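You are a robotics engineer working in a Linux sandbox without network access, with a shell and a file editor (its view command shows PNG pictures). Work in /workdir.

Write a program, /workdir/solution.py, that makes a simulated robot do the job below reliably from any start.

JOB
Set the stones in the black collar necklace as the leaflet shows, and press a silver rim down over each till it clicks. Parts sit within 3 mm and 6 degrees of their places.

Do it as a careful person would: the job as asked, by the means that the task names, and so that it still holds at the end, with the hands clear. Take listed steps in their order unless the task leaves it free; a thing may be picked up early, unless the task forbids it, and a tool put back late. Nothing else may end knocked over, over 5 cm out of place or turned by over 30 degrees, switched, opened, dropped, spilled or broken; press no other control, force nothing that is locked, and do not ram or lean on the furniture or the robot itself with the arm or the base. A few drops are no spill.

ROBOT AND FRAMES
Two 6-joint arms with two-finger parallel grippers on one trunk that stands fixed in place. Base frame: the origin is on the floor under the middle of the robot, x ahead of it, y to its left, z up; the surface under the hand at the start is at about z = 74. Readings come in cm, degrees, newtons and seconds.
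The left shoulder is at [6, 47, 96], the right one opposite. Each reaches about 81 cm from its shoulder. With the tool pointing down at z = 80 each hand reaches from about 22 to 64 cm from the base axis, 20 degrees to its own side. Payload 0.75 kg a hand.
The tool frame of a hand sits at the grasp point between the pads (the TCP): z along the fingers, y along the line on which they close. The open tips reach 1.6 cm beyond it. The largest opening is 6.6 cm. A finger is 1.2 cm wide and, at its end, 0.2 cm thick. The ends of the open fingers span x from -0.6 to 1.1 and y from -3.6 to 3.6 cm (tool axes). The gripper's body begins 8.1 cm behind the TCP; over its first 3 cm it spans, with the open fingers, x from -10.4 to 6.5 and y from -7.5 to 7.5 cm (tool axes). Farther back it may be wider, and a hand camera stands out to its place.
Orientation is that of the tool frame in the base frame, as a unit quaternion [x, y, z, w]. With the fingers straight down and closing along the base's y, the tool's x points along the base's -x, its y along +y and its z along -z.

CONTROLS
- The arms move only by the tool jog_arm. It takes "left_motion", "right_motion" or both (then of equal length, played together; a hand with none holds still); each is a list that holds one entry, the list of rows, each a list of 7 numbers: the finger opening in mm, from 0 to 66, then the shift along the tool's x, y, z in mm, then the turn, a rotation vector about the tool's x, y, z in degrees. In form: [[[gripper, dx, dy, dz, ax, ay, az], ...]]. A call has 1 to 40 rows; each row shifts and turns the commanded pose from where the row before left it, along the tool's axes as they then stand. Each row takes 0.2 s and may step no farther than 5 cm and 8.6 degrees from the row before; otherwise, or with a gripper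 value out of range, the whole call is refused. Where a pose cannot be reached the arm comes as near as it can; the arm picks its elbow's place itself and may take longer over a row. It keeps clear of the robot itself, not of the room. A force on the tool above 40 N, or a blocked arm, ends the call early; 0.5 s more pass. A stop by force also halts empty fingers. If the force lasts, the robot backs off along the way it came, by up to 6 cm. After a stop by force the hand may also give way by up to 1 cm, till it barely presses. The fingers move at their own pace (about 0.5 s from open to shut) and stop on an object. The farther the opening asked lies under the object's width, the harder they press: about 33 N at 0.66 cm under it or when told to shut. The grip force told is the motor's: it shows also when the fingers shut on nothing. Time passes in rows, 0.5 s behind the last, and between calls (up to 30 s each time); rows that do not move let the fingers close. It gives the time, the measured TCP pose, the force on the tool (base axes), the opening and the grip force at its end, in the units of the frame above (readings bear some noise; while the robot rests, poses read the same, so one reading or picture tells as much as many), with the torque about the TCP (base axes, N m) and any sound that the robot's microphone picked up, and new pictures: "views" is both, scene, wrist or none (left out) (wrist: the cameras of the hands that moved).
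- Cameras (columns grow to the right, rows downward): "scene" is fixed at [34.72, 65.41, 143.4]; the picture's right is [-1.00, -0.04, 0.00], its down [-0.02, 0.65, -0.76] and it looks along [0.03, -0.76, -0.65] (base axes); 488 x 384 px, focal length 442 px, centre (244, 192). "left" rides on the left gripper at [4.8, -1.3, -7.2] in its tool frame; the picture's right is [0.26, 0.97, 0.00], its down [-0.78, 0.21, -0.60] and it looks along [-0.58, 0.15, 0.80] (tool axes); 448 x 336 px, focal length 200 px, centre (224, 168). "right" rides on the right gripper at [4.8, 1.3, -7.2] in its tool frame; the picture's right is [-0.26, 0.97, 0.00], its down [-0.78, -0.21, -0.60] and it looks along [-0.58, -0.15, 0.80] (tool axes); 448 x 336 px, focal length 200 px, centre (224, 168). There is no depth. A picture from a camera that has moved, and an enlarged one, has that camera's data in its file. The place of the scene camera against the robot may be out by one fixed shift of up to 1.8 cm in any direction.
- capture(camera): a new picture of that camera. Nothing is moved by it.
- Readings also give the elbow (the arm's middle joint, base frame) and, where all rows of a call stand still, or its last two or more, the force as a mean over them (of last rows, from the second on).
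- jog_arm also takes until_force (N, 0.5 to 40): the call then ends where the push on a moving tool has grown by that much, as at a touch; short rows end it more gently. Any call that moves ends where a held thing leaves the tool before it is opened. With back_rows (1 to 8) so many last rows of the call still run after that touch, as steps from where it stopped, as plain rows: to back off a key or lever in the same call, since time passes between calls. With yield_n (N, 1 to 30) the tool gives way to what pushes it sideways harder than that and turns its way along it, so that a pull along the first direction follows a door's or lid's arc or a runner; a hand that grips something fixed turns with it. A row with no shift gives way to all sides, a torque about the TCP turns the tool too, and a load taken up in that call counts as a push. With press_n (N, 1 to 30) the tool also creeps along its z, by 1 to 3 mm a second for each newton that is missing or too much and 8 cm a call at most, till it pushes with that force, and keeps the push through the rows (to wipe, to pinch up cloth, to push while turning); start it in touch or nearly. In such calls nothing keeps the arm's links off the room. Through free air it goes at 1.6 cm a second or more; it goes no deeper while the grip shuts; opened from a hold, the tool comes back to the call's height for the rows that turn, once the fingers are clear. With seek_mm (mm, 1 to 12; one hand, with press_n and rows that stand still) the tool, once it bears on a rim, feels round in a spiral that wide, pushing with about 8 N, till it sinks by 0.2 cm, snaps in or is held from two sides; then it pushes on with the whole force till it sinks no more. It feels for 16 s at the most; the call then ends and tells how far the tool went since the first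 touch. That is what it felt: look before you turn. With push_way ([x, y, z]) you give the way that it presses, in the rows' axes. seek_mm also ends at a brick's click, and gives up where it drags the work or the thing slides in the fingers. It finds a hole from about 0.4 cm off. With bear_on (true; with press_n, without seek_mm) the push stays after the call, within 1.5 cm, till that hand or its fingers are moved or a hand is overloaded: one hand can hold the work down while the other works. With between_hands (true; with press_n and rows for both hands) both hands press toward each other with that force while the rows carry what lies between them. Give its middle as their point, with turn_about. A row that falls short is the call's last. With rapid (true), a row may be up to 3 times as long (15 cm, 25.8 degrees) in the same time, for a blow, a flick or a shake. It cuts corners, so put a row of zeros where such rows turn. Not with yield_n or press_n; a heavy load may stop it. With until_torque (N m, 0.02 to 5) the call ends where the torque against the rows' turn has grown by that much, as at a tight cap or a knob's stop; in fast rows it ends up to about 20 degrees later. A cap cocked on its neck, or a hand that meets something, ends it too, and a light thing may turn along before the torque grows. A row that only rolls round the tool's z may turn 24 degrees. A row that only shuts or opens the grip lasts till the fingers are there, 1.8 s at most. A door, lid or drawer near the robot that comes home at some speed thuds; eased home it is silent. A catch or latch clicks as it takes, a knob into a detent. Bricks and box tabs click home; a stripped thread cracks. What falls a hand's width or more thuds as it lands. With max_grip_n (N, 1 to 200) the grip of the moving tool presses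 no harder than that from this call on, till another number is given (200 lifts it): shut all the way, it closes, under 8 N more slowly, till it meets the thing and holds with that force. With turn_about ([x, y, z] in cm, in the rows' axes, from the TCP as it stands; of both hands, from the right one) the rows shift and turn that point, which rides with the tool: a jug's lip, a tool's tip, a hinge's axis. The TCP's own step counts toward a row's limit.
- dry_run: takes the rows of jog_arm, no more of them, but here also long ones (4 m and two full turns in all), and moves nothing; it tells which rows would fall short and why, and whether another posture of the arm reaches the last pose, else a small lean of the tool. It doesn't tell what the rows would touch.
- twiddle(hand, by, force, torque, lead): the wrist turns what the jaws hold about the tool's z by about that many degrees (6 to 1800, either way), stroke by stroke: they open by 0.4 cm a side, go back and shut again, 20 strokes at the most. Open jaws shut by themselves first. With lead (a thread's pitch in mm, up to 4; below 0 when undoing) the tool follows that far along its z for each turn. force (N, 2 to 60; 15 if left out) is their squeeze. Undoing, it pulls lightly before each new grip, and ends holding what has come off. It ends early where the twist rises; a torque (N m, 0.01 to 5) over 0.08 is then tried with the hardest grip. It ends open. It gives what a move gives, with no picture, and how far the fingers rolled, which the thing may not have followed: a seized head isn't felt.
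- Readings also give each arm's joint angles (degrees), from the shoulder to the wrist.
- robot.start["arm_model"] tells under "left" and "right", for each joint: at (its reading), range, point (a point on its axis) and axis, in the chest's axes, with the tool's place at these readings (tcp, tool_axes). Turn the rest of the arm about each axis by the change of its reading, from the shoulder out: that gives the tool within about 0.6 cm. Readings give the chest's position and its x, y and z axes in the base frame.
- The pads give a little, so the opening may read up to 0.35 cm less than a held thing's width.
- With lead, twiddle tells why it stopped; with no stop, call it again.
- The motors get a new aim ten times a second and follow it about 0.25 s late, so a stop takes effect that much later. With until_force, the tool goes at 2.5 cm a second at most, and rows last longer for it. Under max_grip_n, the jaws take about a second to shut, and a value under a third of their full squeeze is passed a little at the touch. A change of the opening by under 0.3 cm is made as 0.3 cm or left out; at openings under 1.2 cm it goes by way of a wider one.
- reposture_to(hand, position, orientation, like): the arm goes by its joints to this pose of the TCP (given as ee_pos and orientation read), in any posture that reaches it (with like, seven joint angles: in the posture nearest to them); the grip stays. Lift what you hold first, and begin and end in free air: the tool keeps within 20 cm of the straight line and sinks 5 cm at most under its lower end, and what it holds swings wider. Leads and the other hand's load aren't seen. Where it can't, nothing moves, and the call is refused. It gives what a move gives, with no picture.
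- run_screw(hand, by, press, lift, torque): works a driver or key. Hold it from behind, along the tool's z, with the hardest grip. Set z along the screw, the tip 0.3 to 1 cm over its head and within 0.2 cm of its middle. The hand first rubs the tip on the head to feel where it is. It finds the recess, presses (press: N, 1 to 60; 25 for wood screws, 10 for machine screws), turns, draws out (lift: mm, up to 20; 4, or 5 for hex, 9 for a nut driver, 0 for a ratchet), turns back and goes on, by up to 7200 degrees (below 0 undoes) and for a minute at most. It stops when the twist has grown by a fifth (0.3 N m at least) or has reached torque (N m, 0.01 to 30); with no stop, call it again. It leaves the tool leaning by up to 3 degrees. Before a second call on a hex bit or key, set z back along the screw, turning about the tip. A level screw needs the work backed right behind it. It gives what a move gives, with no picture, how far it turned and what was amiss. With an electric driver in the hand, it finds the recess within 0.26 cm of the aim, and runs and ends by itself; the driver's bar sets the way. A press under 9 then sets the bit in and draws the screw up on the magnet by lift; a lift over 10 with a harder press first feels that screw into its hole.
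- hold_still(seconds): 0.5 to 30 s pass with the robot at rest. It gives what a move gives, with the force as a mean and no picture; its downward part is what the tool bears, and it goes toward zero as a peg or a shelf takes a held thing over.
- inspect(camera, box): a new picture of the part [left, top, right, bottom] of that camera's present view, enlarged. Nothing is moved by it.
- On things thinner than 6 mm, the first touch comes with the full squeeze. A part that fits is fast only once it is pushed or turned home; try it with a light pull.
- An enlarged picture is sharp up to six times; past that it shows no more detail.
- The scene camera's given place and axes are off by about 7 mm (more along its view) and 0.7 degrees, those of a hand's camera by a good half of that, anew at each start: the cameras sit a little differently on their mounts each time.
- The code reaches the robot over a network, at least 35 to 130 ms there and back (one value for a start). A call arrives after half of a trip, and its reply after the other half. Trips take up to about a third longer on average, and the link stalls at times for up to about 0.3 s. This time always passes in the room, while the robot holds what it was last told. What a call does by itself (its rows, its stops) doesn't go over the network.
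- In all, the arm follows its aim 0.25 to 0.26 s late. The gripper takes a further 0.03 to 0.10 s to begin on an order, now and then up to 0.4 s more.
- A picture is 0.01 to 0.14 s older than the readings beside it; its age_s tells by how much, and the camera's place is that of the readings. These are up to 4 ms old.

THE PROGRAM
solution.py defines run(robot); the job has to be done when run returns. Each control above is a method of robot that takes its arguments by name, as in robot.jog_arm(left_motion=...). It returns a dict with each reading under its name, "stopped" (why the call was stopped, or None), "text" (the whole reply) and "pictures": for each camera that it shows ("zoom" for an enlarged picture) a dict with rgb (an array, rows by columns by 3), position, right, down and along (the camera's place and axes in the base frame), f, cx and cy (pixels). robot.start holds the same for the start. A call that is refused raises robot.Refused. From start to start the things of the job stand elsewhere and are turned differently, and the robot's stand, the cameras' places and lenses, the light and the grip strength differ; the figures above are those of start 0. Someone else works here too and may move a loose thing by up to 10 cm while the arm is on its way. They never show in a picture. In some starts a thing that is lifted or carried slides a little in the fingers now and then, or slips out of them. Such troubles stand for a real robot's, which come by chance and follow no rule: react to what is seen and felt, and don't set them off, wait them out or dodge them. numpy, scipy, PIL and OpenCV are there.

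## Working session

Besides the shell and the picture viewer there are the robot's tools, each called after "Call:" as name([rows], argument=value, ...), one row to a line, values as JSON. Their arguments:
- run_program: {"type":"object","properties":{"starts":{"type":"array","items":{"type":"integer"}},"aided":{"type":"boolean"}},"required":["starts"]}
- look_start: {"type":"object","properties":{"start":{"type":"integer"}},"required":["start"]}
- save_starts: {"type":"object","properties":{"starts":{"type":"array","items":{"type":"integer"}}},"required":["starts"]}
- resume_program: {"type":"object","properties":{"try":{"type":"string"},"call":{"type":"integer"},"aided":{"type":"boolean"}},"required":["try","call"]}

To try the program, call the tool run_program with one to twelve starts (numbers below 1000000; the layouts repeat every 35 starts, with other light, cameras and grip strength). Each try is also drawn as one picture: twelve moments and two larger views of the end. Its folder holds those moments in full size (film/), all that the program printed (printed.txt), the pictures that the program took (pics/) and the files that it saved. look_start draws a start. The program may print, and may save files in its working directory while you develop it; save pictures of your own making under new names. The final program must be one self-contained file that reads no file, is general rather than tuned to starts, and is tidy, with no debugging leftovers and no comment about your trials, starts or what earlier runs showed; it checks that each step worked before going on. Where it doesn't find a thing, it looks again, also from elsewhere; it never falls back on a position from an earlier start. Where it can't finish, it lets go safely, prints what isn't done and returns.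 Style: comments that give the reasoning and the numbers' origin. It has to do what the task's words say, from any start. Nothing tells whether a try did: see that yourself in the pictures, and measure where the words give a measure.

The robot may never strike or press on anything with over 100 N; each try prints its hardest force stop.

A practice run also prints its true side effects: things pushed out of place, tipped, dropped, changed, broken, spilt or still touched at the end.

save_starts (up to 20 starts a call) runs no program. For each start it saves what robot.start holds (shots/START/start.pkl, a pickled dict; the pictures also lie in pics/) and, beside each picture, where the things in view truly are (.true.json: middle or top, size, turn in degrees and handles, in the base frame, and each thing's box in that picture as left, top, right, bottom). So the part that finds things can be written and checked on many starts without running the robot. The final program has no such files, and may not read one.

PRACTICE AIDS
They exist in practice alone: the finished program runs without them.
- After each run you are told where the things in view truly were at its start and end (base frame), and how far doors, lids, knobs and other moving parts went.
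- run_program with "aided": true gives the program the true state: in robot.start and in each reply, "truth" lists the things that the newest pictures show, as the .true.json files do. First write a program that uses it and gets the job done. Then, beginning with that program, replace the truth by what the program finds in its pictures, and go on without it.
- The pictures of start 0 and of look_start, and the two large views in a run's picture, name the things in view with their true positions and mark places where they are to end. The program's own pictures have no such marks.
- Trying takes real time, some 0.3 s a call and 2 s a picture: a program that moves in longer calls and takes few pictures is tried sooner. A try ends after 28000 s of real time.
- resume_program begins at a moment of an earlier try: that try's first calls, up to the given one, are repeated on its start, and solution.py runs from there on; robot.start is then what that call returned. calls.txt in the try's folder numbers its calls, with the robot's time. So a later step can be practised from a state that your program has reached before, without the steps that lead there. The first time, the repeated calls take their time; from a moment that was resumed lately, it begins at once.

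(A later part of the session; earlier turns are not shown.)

```bash
cd /workdir; cat dev/geo.py dev/cal3.py dev/e5.py dev/truth.py dev/pm.py dev/mont.py; ls start0/pics
```

```text
import numpy as np,cv2,json,sys
from scipy.optimize import least_squares
from scipy.spatial.transform import Rotation as Rot
np.set_printoptions(suppress=True,precision=3,linewidth=250)
def loadpic(f):
    p=json.load(open(f.replace('.png','.json'))); p['rgb']=cv2.imread(f)[:,:,::-1].copy(); 
    p['R']=Rot.from_matrix(np.array([p['right'],p['down'],p['along']]).T).as_matrix(); p['t']=np.array(p['position']); return p
def proj(p,X):
    v=(X-p['t'])@p['R']; return v[...,:2]/v[...,2:]*p['f']+[p['cx']-.5,p['cy']-.5]
def rect(p,z,x0,x1,y0,y1,s):
    xs=np.arange(x0,x1,1/s); ys=np.arange(y0,y1,1/s); X=np.stack([*np.meshgrid(xs,ys,indexing='ij'),np.full((len(xs),len(ys)),z)],-1)
    U=proj(p,X).astype(np.float32); return cv2.remap(p['rgb'],U[...,0],U[...,1],cv2.INTER_CUBIC)
def lab(p,sig=0.8):
    im=np.log(p['rgb'].astype(np.float32)+12); return cv2.GaussianBlur(im,(0,0),sig)
def samp(im,U):
    s=U.shape[:-1]; U=U.reshape(-1,1,2).astype(np.float32) if U.ndim!=3 else U.astype(np.float32)
    return cv2.remap(im,U[...,0],U[...,1],cv2.INTER_CUBIC,borderMode=cv2.BORDER_REPLICATE).reshape(*s,-1)
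def edges(im,U,N,rad,thr=0.01):
    o=np.arange(-rad-.5,rad+.51,.5); T=N[:,::-1]*[1,-1]
    S=sum(samp(im,U[:,None]+o[None,:,None]*N[:,None]+k*T[:,None]) for k in (-1,0,1))/3
    G=np.linalg.norm(S[:,2:]-S[:,:-2],axis=2); o=o[1:-1]
    pk=(G[:,1:-1]>=G[:,2:])&(G[:,1:-1]>=G[:,:-2])
    sc=np.where(pk,np.minimum(G[:,1:-1],.25)**.5*np.exp(-(o[1:-1]/rad)**2),0); k=sc.argmax(1)+1; i=np.arange(len(U))
    a,b,c=G[i,k-1],G[i,k],G[i,k+1]; d=o[k]+.5*np.clip(.5*(a-c)/(a-2*b+c-1e-9),-1,1)
    H,W=im.shape[:2]
    ok=(sc.max(1)>0)&(b>thr)&(U[:,0]>2)&(U[:,1]>2)&(U[:,0]<W-3)&(U[:,1]<H-3)
    return d,ok,b
def circ(c,r,z,n=60,a0=0,a1=360):
    a=np.radians(np.linspace(a0,a1,n,endpoint=False)); return np.stack([c[0]+r*np.cos(a),c[1]+r*np.sin(a),z+0*a],1),np.stack([-np.sin(a),np.cos(a),0*a],1)
def fit(pics,model,x0,rads,prior=None,fs=.5):
    """model(x)->list per picture of (U,T2d-point)"""
    x=np.array(x0,float); ims=[lab(p) for p in pics]
    for rad in rads:
        tg=[]
        for im,(U,U2) in zip(ims,model(x)):
            T=U2-U; T/=np.linalg.norm(T,axis=1)[:,None]+1e-12; N=T[:,::-1]*[1,-1]; d,ok,b=edges(im,np.nan_to_num(U,nan=-50),np.nan_to_num(N),rad); tg.append((U+d[:,None]*N,N,ok&np.isfinite(U[:,0])))
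        def res(x):
            r=[np.nan_to_num(((U-E)*N).sum(1))[ok] for (U,_),(E,N,ok) in zip(model(x),tg)]
            return np.concatenate(r+([prior(x)] if prior else []))
        f=least_squares(res,x,loss='cauchy',f_scale=max(fs,rad/4),x_scale='jac',max_nfev=15); x=f.x
    return x,f
def draw(p,U,s=3,crop=None):
    im=cv2.resize(p['rgb'],None,fx=s,fy=s,interpolation=cv2.INTER_CUBIC)
    for u in U:
        if np.isfinite(u).all() and abs(u).max()<5000: cv2.circle(im,(int((u[0]+.5)*s*16-8),int((u[1]+.5)*s*16-8)),16,(0,255,0),-1,cv2.LINE_AA,4)
    if crop: im=im[int(crop[1]*s):int(crop[3]*s),int(crop[0]*s):int(crop[2]*s)]
    return im
import pickle,sys
sys.path.insert(0,'/workdir/dev'); from akin import *; from geo import *
np.set_printoptions(precision=2)
D=pickle.load(open('dev/cal2.pkl','rb'))
def grav(h,q):
    s=SG[h]; B=rz(s*q[0]); F=B@ry(q[1]+q[2]); R=F@rz(s*q[3])@ry(q[4])@rz(s*q[5]); S=sh(h); E=S+L1*(B@ry(q[1]+A1))[:,2]; W=E+L2*F[:,2]
    M=[(0.8,(S+E)/2+(E-S)*.2),(0.9,(E+W)/2),(0.8,W+R@np.array([-2,0,10]))]
    ax=[np.array([0,0,s]),B[:,1],B[:,1],s*F[:,2],(F@rz(s*q[3]))[:,1],s*R[:,2]]; P=[S,S,E,W,W,W]; first=[0,0,1,2,2,2]
    return np.array([sum(np.cross(c-P[i],[0,0,-9.81*m])@ax[i] for m,c in M[first[i]:])/100 for i in range(6)])
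for s in (12,25,7):
  for h in ('left','right'):
    d=[a for a in D if a['s']==s and a['h']==h]
    if len(d)<8: continue
    for a in d: a['qq']=ik(h,a['tp'],a['TR']); a['g']=grav(h,a['qq']); a['W']=np.linalg.cholesky(np.linalg.inv(np.linalg.inv(a['H'])*.16+np.diag([.05**2]*3+[.02**2]*3))).T
    def pred(x,a,mode):
        dq=x[:6].copy()
        if mode>=1: dq[1:]+=x[12:17]*a['g'][1:]
        if mode>=2: dq[3:]+=x[17:20]*np.tanh(a['g'][3:]/.03)
        p,R=fk(h,a['qq']+dq); Rc=a['TR'].T@a['p']['R']; tc=a['TR'].T@(a['p']['t']-a['tp'])
        Rc2=R@Rot.from_rotvec(x[6:9],degrees=True).as_matrix()@Rc; tc2=p+R@(tc+x[9:12])
        E=Rc2@a['p']['R'].T
        return np.r_[Rot.from_matrix(E).as_rotvec(degrees=True),tc2-a['tp']-E@(a['p']['t']-a['tp'])]
    for mode in (0,1,2):
        def res(x): return np.concatenate([a['W']@(pred(x,a,mode)-a['x']) for a in d]+[x[:6]/3,x[6:9]/.5,x[9:12]/.4,x[12:17]/[.3,.3,2,2,5],x[17:]/1])
        f=least_squares(res,np.zeros(20),loss='soft_l1'); e=np.array([pred(f.x,a,mode)-a['x'] for a in d])
        print(s,h,len(d),mode,'cost %.0f'%f.cost,'off',f.x[:6],'cam',f.x[6:12],'sag',f.x[12:17] if mode else '',f.x[17:] if mode>1 else '','| mad',np.median(abs(e),0))
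print(np.array([a['g'] for a in D[:8]]))
def run(robot):
    e=Exp(robot)
    e.sync('right',np.array([28,-42,97.]),ry(180))
    e.sync('left',np.array([28,42,97.]),ry(180))
    r=e.pic('scene',[215,155,300,222]); r=e.pic('scene',[215,180,300,247])
    for h,L in (('left',[((55.2,15.7,75.8),-35),((39.3,8.3,74.5),-50),((39,-3.6,74.4),-57),((40.9,3.5,75.2),-50),((42.6,32.6,74.5),-20),((49,3.7,75.7),-45)]),('right',[((36,-15.2,74.4),45),((44.2,-20.3,75.5),35),((42,-7.9,75.7),45),((48,-3.7,75.7),45)])):
        e.sync(h,np.array([33,-15.*SG[h],97.]),ry(180))
        for pt,hd in L:
            R=toolR(hd+180,-42); d=rz(hd)[:,0]
            p=np.array(pt)-d*1.5; p[2]=78.6
            e.go(h,p+[0,0,7],R); e.settle(h,p,R); e.zoom(h,pt,4.6); e.go(h,p+[0,0,7],R)
        for pt,hd in L[-1:]:
            for dh in (-30,30):
              for lean in (15,34):
                R=toolR(hd+dh,lean); p=np.array(pt); p[2]=82
                if ik(h,p+[0,0,3],R) is None: continue
                e.go(h,np.array([36,-10.*SG[h],92.]),R); e.go(h,p+[0,0,3],R); e.settle(h,p,R); e.pic(h); e.zoom(h,(52,0,75.5),14);  e.zoom(h,pt,5)
        e.go(h,np.array([33,-15.*SG[h],97.]),ry(180)); e.go(h,np.array([28,-42.*SG[h],97.]),ry(180))
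    e.save()
import json,glob
def truth(s):
    T={}
    for c in ('scene','left','right'):
        for t in json.load(open(f'/workdir/shots/{s}/pics/000_{c}.true.json'))['things']:
            T[(t['name'],tuple(t['centre']))]=t
    return list(T.values())
if __name__=='__main__':
    import collections
    for s in range(35):
        T=truth(s)
        print(s,len(T),' | '.join(f"{''.join(w[:2] for w in t['name'].split())} {t['centre'][0]:.0f},{t['centre'][1]:.0f},{t['centre'][2]:.1f}"+(f" T{t['tilt']}" if t['tilt'] else '') for t in T))
    print(collections.Counter((t['name'],tuple(t['size'])) for s in range(35) for t in truth(s)))
import sys,glob,cv2; sys.path.insert(0,'/workdir/dev')
from mont import mont
# usage: pm.py rundir cols scale idx...
d=sys.argv[1]; cols=int(sys.argv[2]); sc=float(sys.argv[3]); fs=sorted(glob.glob(d+'/pics/*.png'))
sel=[f for i in sys.argv[4:] for f in fs if int(f.split('/')[-1].split('_')[0])==int(i)] if len(sys.argv)>4 else [f for f in fs if '/000_' not in f]
ims=[]
for f in sel:
    im=cv2.imread(f)[:,:,::-1].copy(); cv2.putText(im,f.split('/')[-1][:-4],(3,14),0,0.5,(255,255,0),1); ims.append(im)
mont(ims,cols,'/workdir/dev/m.png',sc)
import sys, pickle, cv2, numpy as np
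def mont(ims, cols, out, scale=1):
    h=max(i.shape[0] for i in ims); w=max(i.shape[1] for i in ims)
    rows=(len(ims)+cols-1)//cols
    M=np.zeros((rows*h,cols*w,3),np.uint8)
    for k,i in enumerate(ims):
        M[(k//cols)*h:(k//cols)*h+i.shape[0],(k%cols)*w:(k%cols)*w+i.shape[1]]=i
    if scale!=1: M=cv2.resize(M,None,fx=scale,fy=scale,interpolation=cv2.INTER_CUBIC if scale>1 else cv2.INTER_AREA)
    cv2.imwrite(out,M[:,:,::-1])
if __name__=='__main__':
    for g in range(3):
        ims=[]
        for s in range(g*12,min(35,g*12+12)):
            d=pickle.load(open(f'shots/{s}/start.pkl','rb'))
            im=d['pictures']['scene']['rgb'].copy()
            cv2.putText(im,str(s),(5,20),0,0.7,(255,255,0),2)
            ims.append(im)
        mont(ims,4,f'dev/scenes{g}.png')
000_left.json
000_left.png
000_right.json
000_right.png
000_scene.json
000_scene.png
```

```bash
cd /workdir; python dev/pm.py runs/009_start12 4 0.9; python dev/truth.py | head -36
```

```text
0 16 lapust 42,21,74.7 | metest 33,3,74.6 | metest 65,-24,75.7 | smrest 47,26,74.6 | smrest 41,-22,75.0 T55 | tiblst 53,26,74.5 | tiblst 30,9,74.5 | lasiri 40,-34,75.1 T23 | mesiri 41,-28,75.3 T44 | mesiri 59,-35,75.5 | smsiri 60,-43,74.4 | smsiri 41,-3,75.2 T39 | tisiri 46,-34,75.5 | tisiri 32,-38,74.4 | meyest 46,9,75.7 | smgrst 59,14,75.7
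1 16 lapust 44,21,74.7 | metest 41,-5,75.2 T54 | metest 56,20,74.6 | smrest 42,4,75.7 | smrest 40,-14,75.0 T90 | tiblst 43,26,74.5 | tiblst 35,8,74.5 | lasiri 36,-33,74.4 | mesiri 60,-35,75.5 | mesiri 60,4,75.5 | smsiri 47,-46,74.4 | smsiri 49,-39,75.1 T36 | tisiri 64,-25,75.5 | tisiri 45,-25,75.5 | blcone 55,-10,75.5 | costbo 54,-10,74.8
2 16 lapust 54,24,75.8 | metest 48,30,74.6 T180 | metest 41,19,75.2 T54 | smrest 44,6,75.7 | smrest 56,34,74.6 | tiblst 40,27,74.5 T180 | tiblst 60,20,75.6 | lasiri 35,-6,74.4 | mesiri 60,-26,75.5 | mesiri 62,-16,75.5 | smsiri 42,-0,75.5 | smsiri 37,10,74.4 | tisiri 58,12,75.5 | tisiri 47,-22,75.5 | meyest 46,19,75.7 | blcone 55,0,75.5
3 16 lapust 49,35,74.7 | metest 48,27,75.7 | metest 45,-9,75.7 | smrest 28,16,74.6 | smrest 59,31,75.7 | tiblst 31,-5,74.5 | tiblst 36,2,74.9 T58 | lasiri 30,10,74.4 | mesiri 53,-18,75.5 | mesiri 41,-13,75.5 | smsiri 41,-24,75.1 T31 | smsiri 34,22,74.4 | tisiri 33,-12,74.4 | tisiri 36,-20,75.1 T42 | meyest 41,24,75.7 | blcone 50,5,75.5
4 16 lapust 38,12,75.8 | metest 54,18,75.7 | metest 42,33,75.7 | smrest 57,24,75.7 | smrest 53,25,75.7 | tiblst 51,37,74.5 | tiblst 30,23,74.5 | lasiri 59,18,75.5 | mesiri 42,-24,75.1 T29 | mesiri 27,-7,74.4 | smsiri 33,-14,74.4 | smsiri 58,-13,75.5 | tisiri 52,-10,75.5 | tisiri 55,-24,74.4 | meyest 41,24,75.7 | blcone 50,5,75.5
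5 16 lapust 57,24,75.8 | metest 42,27,75.7 | metest 51,-8,75.7 | smrest 50,39,74.6 | smrest 34,29,74.6 | tiblst 44,15,75.6 | tiblst 36,24,74.5 | lasiri 53,-26,74.4 | mesiri 36,9,74.4 | mesiri 37,15,74.4 | smsiri 39,-2,74.4 | smsiri 59,-24,75.2 T38 | tisiri 50,-16,75.5 | tisiri 26,-8,74.4 | meyest 46,24,75.7 | smgrst 59,29,75.7
6 16 lapust 55,37,74.7 | metest 44,42,74.6 | metest 44,32,75.7 | smrest 65,30,75.7 | smrest 55,24,75.7 | tiblst 37,28,74.5 | tiblst 36,14,74.5 | lasiri 36,-1,74.4 | mesiri 41,-14,75.2 T35 | mesiri 61,-12,75.5 | smsiri 48,-18,75.5 | smsiri 48,-28,74.4 | tisiri 57,20,75.5 | tisiri 63,-19,75.5 | meyest 46,24,75.7 | smgrst 59,29,75.7
7 16 lapust 40,26,74.7 | metest 29,13,74.6 | metest 54,32,74.6 | smrest 39,-5,74.6 T180 | smrest 64,17,75.7 | tiblst 64,13,75.6 | tiblst 42,7,75.6 | lasiri 33,-14,74.4 | mesiri 42,2,75.5 | mesiri 59,-36,74.4 | smsiri 58,-19,75.5 | smsiri 42,-24,75.5 | tisiri 63,-23,75.5 | tisiri 34,5,74.4 | meyest 46,19,75.7 | blcone 55,0,75.5
8 16 lapust 53,10,75.8 | metest 39,-6,75.7 | metest 28,17,74.6 | smrest 46,32,74.6 | smrest 30,4,74.6 | tiblst 35,2,74.5 | tiblst 58,20,75.6 | lasiri 41,-19,75.5 | mesiri 48,-40,74.4 | mesiri 36,-30,75.2 T32 | smsiri 54,-34,75.2 T39 | smsiri 40,8,75.5 | tisiri 53,-39,74.4 | tisiri 27,-12,74.4 | meyest 41,14,75.7 | blcone 50,-5,75.5
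9 16 lapust 56,27,75.8 | metest 51,30,75.7 | metest 55,22,75.7 | smrest 58,41,74.6 | smrest 54,35,74.6 | tiblst 47,22,75.6 | tiblst 49,39,74.5 | lasiri 47,-23,75.1 T25 | mesiri 62,22,75.5 | smsiri 46,0,75.2 T38 | smsiri 40,-6,74.4 | tisiri 38,-14,74.4 | tisiri 68,-17,75.5 | blcone 60,5,75.5 | meyest 51,24,75.7 | costbo 58,5,74.8
10 16 lapust 52,24,75.8 | metest 30,18,74.6 | metest 36,24,75.2 T48 | smrest 64,22,74.6 | smrest 45,23,75.7 | tiblst 40,30,75.6 | tiblst 32,13,74.5 | lasiri 47,-27,74.4 | mesiri 38,8,75.5 | mesiri 46,17,75.5 | smsiri 30,-16,74.4 | smsiri 38,-14,75.5 | tisiri 52,-21,75.5 | tisiri 37,-5,75.5 | meyest 41,24,75.7 | smgrst 54,29,75.7
11 16 lapust 45,28,74.7 | metest 63,16,75.7 | metest 62,8,75.7 | smrest 32,2,74.6 | smrest 42,-2,75.7 | tiblst 46,21,75.6 | tiblst 42,20,75.6 | lasiri 52,-34,75.3 T32 | mesiri 44,4,75.5 | mesiri 51,-39,74.4 | smsiri 58,-28,75.5 | smsiri 35,8,74.4 | tisiri 32,-11,74.4 | tisiri 38,-30,74.4 | meyest 46,14,75.7 | blcone 55,-5,75.5
12 16 lapust 55,16,75.8 | metest 42,-8,75.7 | metest 60,12,75.7 | smrest 64,16,75.7 | smrest 28,14,74.6 | tiblst 39,8,74.5 T167 | tiblst 43,33,74.5 | lasiri 44,-20,75.5 | mesiri 48,-28,75.3 T39 | mesiri 63,-23,75.5 | smsiri 36,-15,74.4 | smsiri 41,4,75.2 T40 | tisiri 46,-15,75.5 | tisiri 39,-4,74.4 T180 | blcone 55,0,75.5 | meyest 46,19,75.7
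13 16 lapust 52,36,74.7 | metest 26,29,74.6 | metest 48,-8,75.7 | smrest 64,25,75.7 | smrest 49,42,74.6 | tiblst 43,-13,75.6 | tiblst 36,19,74.5 | lasiri 37,0,74.4 | mesiri 61,-23,75.5 | mesiri 59,-8,75.5 | smsiri 36,-13,74.4 | smsiri 44,-19,75.5 | tisiri 56,-27,74.4 | tisiri 59,-14,75.5 | meyest 46,24,75.7 | blcone 55,5,75.5
14 16 lapust 45,29,74.7 | metest 40,25,75.7 | metest 31,20,74.6 | smrest 40,34,74.6 | smrest 28,4,74.6 | tiblst 59,18,75.6 | tiblst 26,14,74.5 | lasiri 36,-14,75.1 T25 | mesiri 38,-2,75.5 | mesiri 45,-26,75.5 | smsiri 47,-16,75.5 | smsiri 59,-23,75.5 | tisiri 38,-7,75.5 | tisiri 43,-33,74.4 | blcone 50,0,75.5 | costbo 48,0,74.8
15 16 lapust 51,36,74.7 | metest 34,32,74.6 T180 | metest 58,18,75.7 | smrest 41,18,75.7 | smrest 42,35,74.6 T180 | tiblst 52,25,75.6 | tiblst 53,21,75.6 | lasiri 30,14,74.4 | mesiri 36,12,75.3 T41 | mesiri 41,-22,75.5 | smsiri 29,-2,74.4 | smsiri 46,-8,75.5 | tisiri 54,17,75.5 | tisiri 49,-15,75.5 | meyest 41,24,75.7 | blcone 50,5,75.5
16 16 lapust 33,10,74.7 | metest 32,16,74.6 | metest 59,-20,75.7 | smrest 38,20,75.7 | smrest 26,15,74.6 | tiblst 59,11,75.6 | tiblst 51,19,75.6 | lasiri 40,-37,74.4 | mesiri 36,-13,75.2 T35 | mesiri 36,-3,75.3 T38 | smsiri 34,-25,74.4 | smsiri 59,-36,74.4 | tisiri 50,-18,75.5 | tisiri 54,-18,75.5 | meyest 41,14,75.7 | smgrst 54,19,75.7
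17 16 lapust 42,-6,75.8 | metest 45,22,75.7 | metest 42,9,75.7 | smrest 32,16,74.6 | smrest 63,6,75.7 | tiblst 53,23,75.6 | tiblst 60,7,75.6 | lasiri 35,-11,74.4 | mesiri 58,-29,75.5 | mesiri 52,-40,74.4 | smsiri 64,-19,75.5 | smsiri 36,8,74.4 | tisiri 34,-17,74.4 | tisiri 45,-32,75.5 | meyest 46,14,75.7 | blcone 55,-5,75.5
18 16 lapust 69,31,75.8 | metest 38,29,74.6 | metest 39,24,74.6 | smrest 57,26,75.7 | smrest 70,25,75.7 | tiblst 52,19,75.6 | tiblst 48,9,75.6 | lasiri 40,9,74.4 | mesiri 53,-22,75.5 | mesiri 38,0,74.4 | smsiri 46,-4,75.2 T43 | smsiri 52,-17,75.5 | tisiri 61,-15,75.5 | tisiri 58,-27,74.4 | meyest 51,24,75.7 | blcone 60,5,75.5
19 16 lapust 59,30,75.8 | metest 37,29,75.7 | metest 28,24,74.6 | smrest 52,36,74.6 | smrest 41,40,74.6 | tiblst 59,-12,75.6 | tiblst 43,18,75.6 | lasiri 43,-34,74.4 | mesiri 54,-28,74.4 | mesiri 50,-22,75.5 | smsiri 46,-27,74.4 | smsiri 38,14,75.5 | tisiri 36,-10,75.1 T43 | tisiri 51,-13,75.5 | meyest 41,24,75.7 | blcone 50,5,75.5
20 16 lapust 55,12,75.8 | metest 40,2,75.7 | metest 34,10,74.6 T180 | smrest 49,16,75.7 | smrest 40,25,74.6 T180 | tiblst 34,6,74.5 | tiblst 30,13,74.5 | lasiri 48,-18,75.5 | mesiri 31,-10,74.4 | mesiri 38,-16,75.5 | smsiri 54,-34,75.3 T44 | smsiri 45,-25,75.5 | tisiri 55,-25,75.5 | tisiri 59,-18,75.5 | meyest 41,14,75.7 | smgrst 54,19,75.7
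21 16 lapust 64,19,75.8 | metest 53,19,75.7 | metest 64,25,75.7 | smrest 48,29,74.9 T90 | smrest 44,25,75.7 | tiblst 55,23,75.6 | tiblst 30,19,74.5 | lasiri 46,-37,74.4 | mesiri 60,-24,75.5 | mesiri 63,-14,75.5 | smsiri 36,-22,74.4 | smsiri 42,12,75.5 | tisiri 42,1,75.5 | tisiri 32,-29,74.4 | blcone 55,0,75.5 | meyest 46,19,75.7
22 16 lapust 38,21,74.7 | metest 48,32,74.6 | metest 63,20,75.7 | smrest 33,7,74.6 | smrest 54,25,75.7 | tiblst 42,30,74.5 T180 | tiblst 38,14,74.5 | lasiri 42,-29,75.0 T21 | mesiri 34,-7,74.4 | mesiri 53,-24,75.5 | smsiri 62,-27,75.5 | smsiri 58,-14,75.5 | tisiri 38,-19,74.4 | tisiri 49,-32,74.4 | meyest 46,19,75.7 | blcone 55,0,75.5
23 16 lapust 42,-10,74.7 | metest 52,34,74.6 | metest 41,10,74.6 | smrest 35,19,74.6 | smrest 49,7,75.7 | tiblst 53,-12,75.6 | tiblst 34,10,74.5 | lasiri 52,-28,75.3 T33 | mesiri 64,-19,75.5 | mesiri 44,-22,74.4 | smsiri 65,-31,74.4 | smsiri 58,-24,75.5 | tisiri 64,13,75.5 | tisiri 47,-0,75.5 | meyest 51,19,75.7 | blcone 60,0,75.5
24 16 lapust 54,25,75.8 | metest 29,13,74.6 | metest 36,7,74.6 | smrest 64,24,75.7 | smrest 51,14,75.7 | tiblst 39,20,74.8 T90 | tiblst 34,16,74.5 | lasiri 41,-22,75.2 T29 | mesiri 44,10,75.5 | mesiri 62,-16,75.5 | smsiri 48,-25,75.5 | smsiri 33,-6,74.4 | tisiri 39,-8,74.4 | tisiri 38,-16,74.4 | meyest 46,19,75.7 | blcone 55,0,75.5
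25 16 lapust 42,5,75.8 | metest 60,14,75.7 | metest 27,8,74.6 | smrest 63,22,75.7 | smrest 47,32,74.6 | tiblst 60,7,75.6 | tiblst 55,12,75.6 | lasiri 61,-25,75.5 | mesiri 41,-39,74.4 | mesiri 41,-2,75.2 T36 | smsiri 48,-31,75.5 | smsiri 45,-22,75.5 | tisiri 49,-39,74.4 | tisiri 58,-32,75.5 | meyest 46,14,75.7 | blcone 55,-5,75.5
26 16 lapust 40,20,74.7 | metest 50,33,74.6 | metest 28,17,74.6 | smrest 40,-1,74.6 | smrest 63,12,75.7 | tiblst 49,-18,75.6 | tiblst 58,32,74.5 | lasiri 34,-19,74.4 | mesiri 42,-18,75.5 | mesiri 34,9,74.4 | smsiri 56,-18,75.5 | smsiri 43,3,75.5 | tisiri 58,-24,75.5 | tisiri 37,-7,74.4 | blcone 55,0,75.5 | costbo 54,0,74.8
27 16 lapust 37,12,75.8 | metest 56,19,75.7 | metest 50,26,75.7 | smrest 50,34,74.6 | smrest 45,32,74.6 | tiblst 29,18,74.5 | tiblst 31,13,74.5 | lasiri 35,-13,75.0 T22 | mesiri 32,-6,74.4 | mesiri 30,4,74.4 | smsiri 45,-37,74.4 | smsiri 58,-20,75.5 | tisiri 36,-22,75.1 T39 | tisiri 37,-28,75.1 T42 | meyest 41,19,75.7 | blcone 50,0,75.5
28 16 lapust 42,7,75.8 | metest 42,39,74.6 | metest 43,12,75.7 | smrest 42,30,75.7 | smrest 52,17,75.7 | tiblst 43,20,75.6 | tiblst 45,16,75.6 | lasiri 63,-27,74.4 | mesiri 41,-14,75.2 T34 | mesiri 57,-19,75.5 | smsiri 58,-14,75.5 | smsiri 64,-16,75.5 | tisiri 41,-1,75.1 T38 | tisiri 30,-21,74.4 | meyest 46,24,75.7 | smgrst 59,29,75.7
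29 16 lapust 54,34,74.7 | metest 58,-18,75.7 | metest 33,-7,74.6 | smrest 68,28,74.6 | smrest 65,-12,75.7 | tiblst 28,15,74.5 | tiblst 61,20,75.6 | lasiri 63,-23,75.5 | mesiri 54,-24,75.5 | mesiri 44,-9,75.5 | smsiri 41,-1,75.1 T35 | smsiri 62,-33,74.4 | tisiri 32,-13,74.4 | tisiri 47,-18,75.5 | meyest 46,19,75.7 | smgrst 59,24,75.7
30 16 lapust 52,36,74.7 | metest 60,21,75.7 | metest 43,13,74.6 | smrest 60,31,75.7 | smrest 69,25,75.7 | tiblst 35,14,74.5 | tiblst 44,19,74.5 | lasiri 64,-14,75.5 | mesiri 48,-20,75.5 | mesiri 46,-15,75.2 T36 | smsiri 46,-5,75.2 T41 | smsiri 52,19,75.5 | tisiri 43,1,74.4 | tisiri 60,-33,74.4 | blcone 60,5,75.5 | costbo 58,5,74.8
31 16 lapust 47,23,75.8 | metest 27,14,74.6 | metest 29,26,74.6 | smrest 36,-2,75.1 T57 | smrest 28,-9,74.6 | tiblst 59,-12,75.6 | tiblst 44,35,74.5 | lasiri 28,-28,74.4 | mesiri 51,-39,74.4 | mesiri 59,14,75.5 | smsiri 31,-13,74.4 | smsiri 50,-32,74.4 | tisiri 43,-30,74.4 T180 | tisiri 37,-18,75.5 | meyest 41,19,75.7 | smgrst 54,24,75.7
32 16 lapust 39,3,75.8 | metest 29,-27,74.6 | metest 59,12,75.7 | smrest 47,22,74.6 | smrest 35,19,74.6 | tiblst 28,-20,74.5 | tiblst 40,15,75.6 | lasiri 37,-33,75.5 | mesiri 55,-30,75.5 | mesiri 55,-35,75.5 | smsiri 43,-29,75.5 | smsiri 59,-22,75.5 | tisiri 49,-45,74.4 | tisiri 38,-15,75.5 | meyest 41,9,75.7 | blcone 50,-10,75.5
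33 16 lapust 45,18,75.8 | metest 54,18,75.7 | metest 34,10,74.6 T180 | smrest 50,38,74.6 | smrest 37,2,75.7 | tiblst 59,18,75.6 | tiblst 47,35,74.5 T180 | lasiri 56,-21,75.5 | mesiri 30,-5,74.4 | mesiri 39,-21,75.5 | smsiri 43,-13,75.5 | smsiri 32,17,74.4 | tisiri 54,-30,74.4 | tisiri 28,-12,74.4 | meyest 41,24,75.7 | smgrst 54,29,75.7
34 16 lapust 44,35,74.7 | metest 50,-7,75.7 | metest 52,37,74.6 | smrest 32,24,74.6 | smrest 39,25,74.6 | tiblst 48,-11,75.6 | tiblst 45,11,75.6 | lasiri 55,-24,75.1 T25 | mesiri 60,-22,75.5 | mesiri 41,-18,75.2 T35 | smsiri 51,-15,75.5 | smsiri 33,-2,74.4 | tisiri 60,-9,75.5 | tisiri 49,-24,75.1 T36 | blcone 55,5,75.5 | meyest 46,24,75.7
Counter({('medium teal stone', (2.2, 2.2, 1.2)): 70, ('small red stone', (1.9, 1.9, 1.2)): 70, ('tiny blue stone', (1.6, 1.6, 1.1)): 70, ('small silver rim', (2.7, 2.7, 0.9)): 70, ('tiny silver rim', (2.4, 2.4, 0.9)): 70, ('medium silver rim', (3.0, 3.0, 0.9)): 69, ('large purple stone', (2.6, 2.6, 1.3)): 35, ('large silver rim', (3.4, 3.4, 0.9)): 35, ('medium yellow stone', (2.2, 2.2, 1.2)): 31, ('black collar necklace', (17.8, 16.2, 0.9)): 25, ('small green stone', (1.9, 1.9, 1.2)): 10, ('collar stone board', (56.0, 24.0, 1.6)): 5})
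```

View /workdir/dev/m.png

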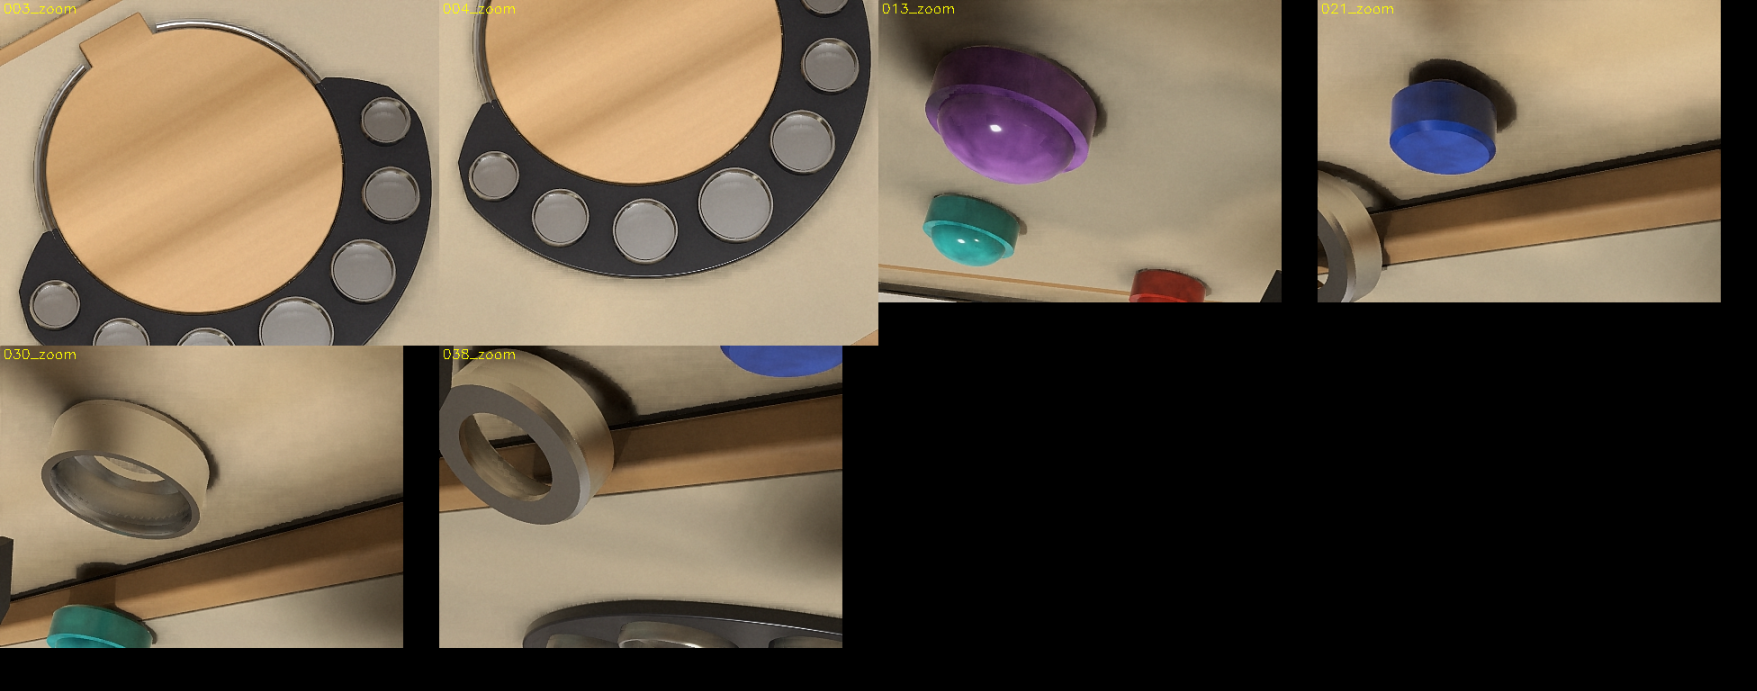

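```bash
cd /workdir; ls runs/005_start12/pics/*.png | xargs -n1 basename | tr '\n' ' '; python dev/pm.py runs/005_start12 4 0.9; cp dev/m.png dev/m1.png; python dev/pm.py runs/008_start25 4 0.9 $(ls runs/008_start25/pics/*.png | xargs -n1 basename | cut -d_ -f1 | awk 'NR%5==4' | head -12); cat dev/e4.py
```

```text
000_left.png 000_right.png 000_scene.png 008_left.png 010_left.png 011_zoom.png 012_zoom.png 080_left.png 081_zoom.png 083_left.png 084_zoom.png def run(robot):
    e=Exp(robot); rng=np.random.default_rng(1)
    for h in ('left','right'):
        o='right' if h=='left' else 'left'
        e.sync(o,np.array([28,-42.*SG[o],97.]),ry(180))
        e.sync(h,np.array([33,-15.*SG[h],97.]),ry(180))
        n=0
        while n<30:
            p=np.array([rng.uniform(30,56),-SG[h]*rng.uniform(-5,30),rng.uniform(86,96)])
            hd=rng.uniform(-180,180); R=toolR(hd,rng.uniform(-30,35))
            q=ik(h,p,R)
            if q is None or (q<LO+8).any() or (q>HI-8).any() or q[2]<30 or q[4]<15 or abs(q[3])>80: continue
            c=p+R@np.array([4.8,0,-7.2]); v=R@np.array([-.3,0,.95]); t=c+v*(75-c[2])/v[2]
            if not(36<t[0]<58 and abs(t[1])<22): continue
            P=[fk(h,e.qc(h)+(q-e.qc(h))*t)[0] for t in np.linspace(0,1,11)]
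            if min(a[2] for a in P)<84 or max(a[0] for a in P)>58: continue
            e.goq(h,q,tag='cal',hold=3); e.pic(h); n+=1
        e.go(h,np.array([33,-15.*SG[h],97.]),ry(180))
    e.save()
```

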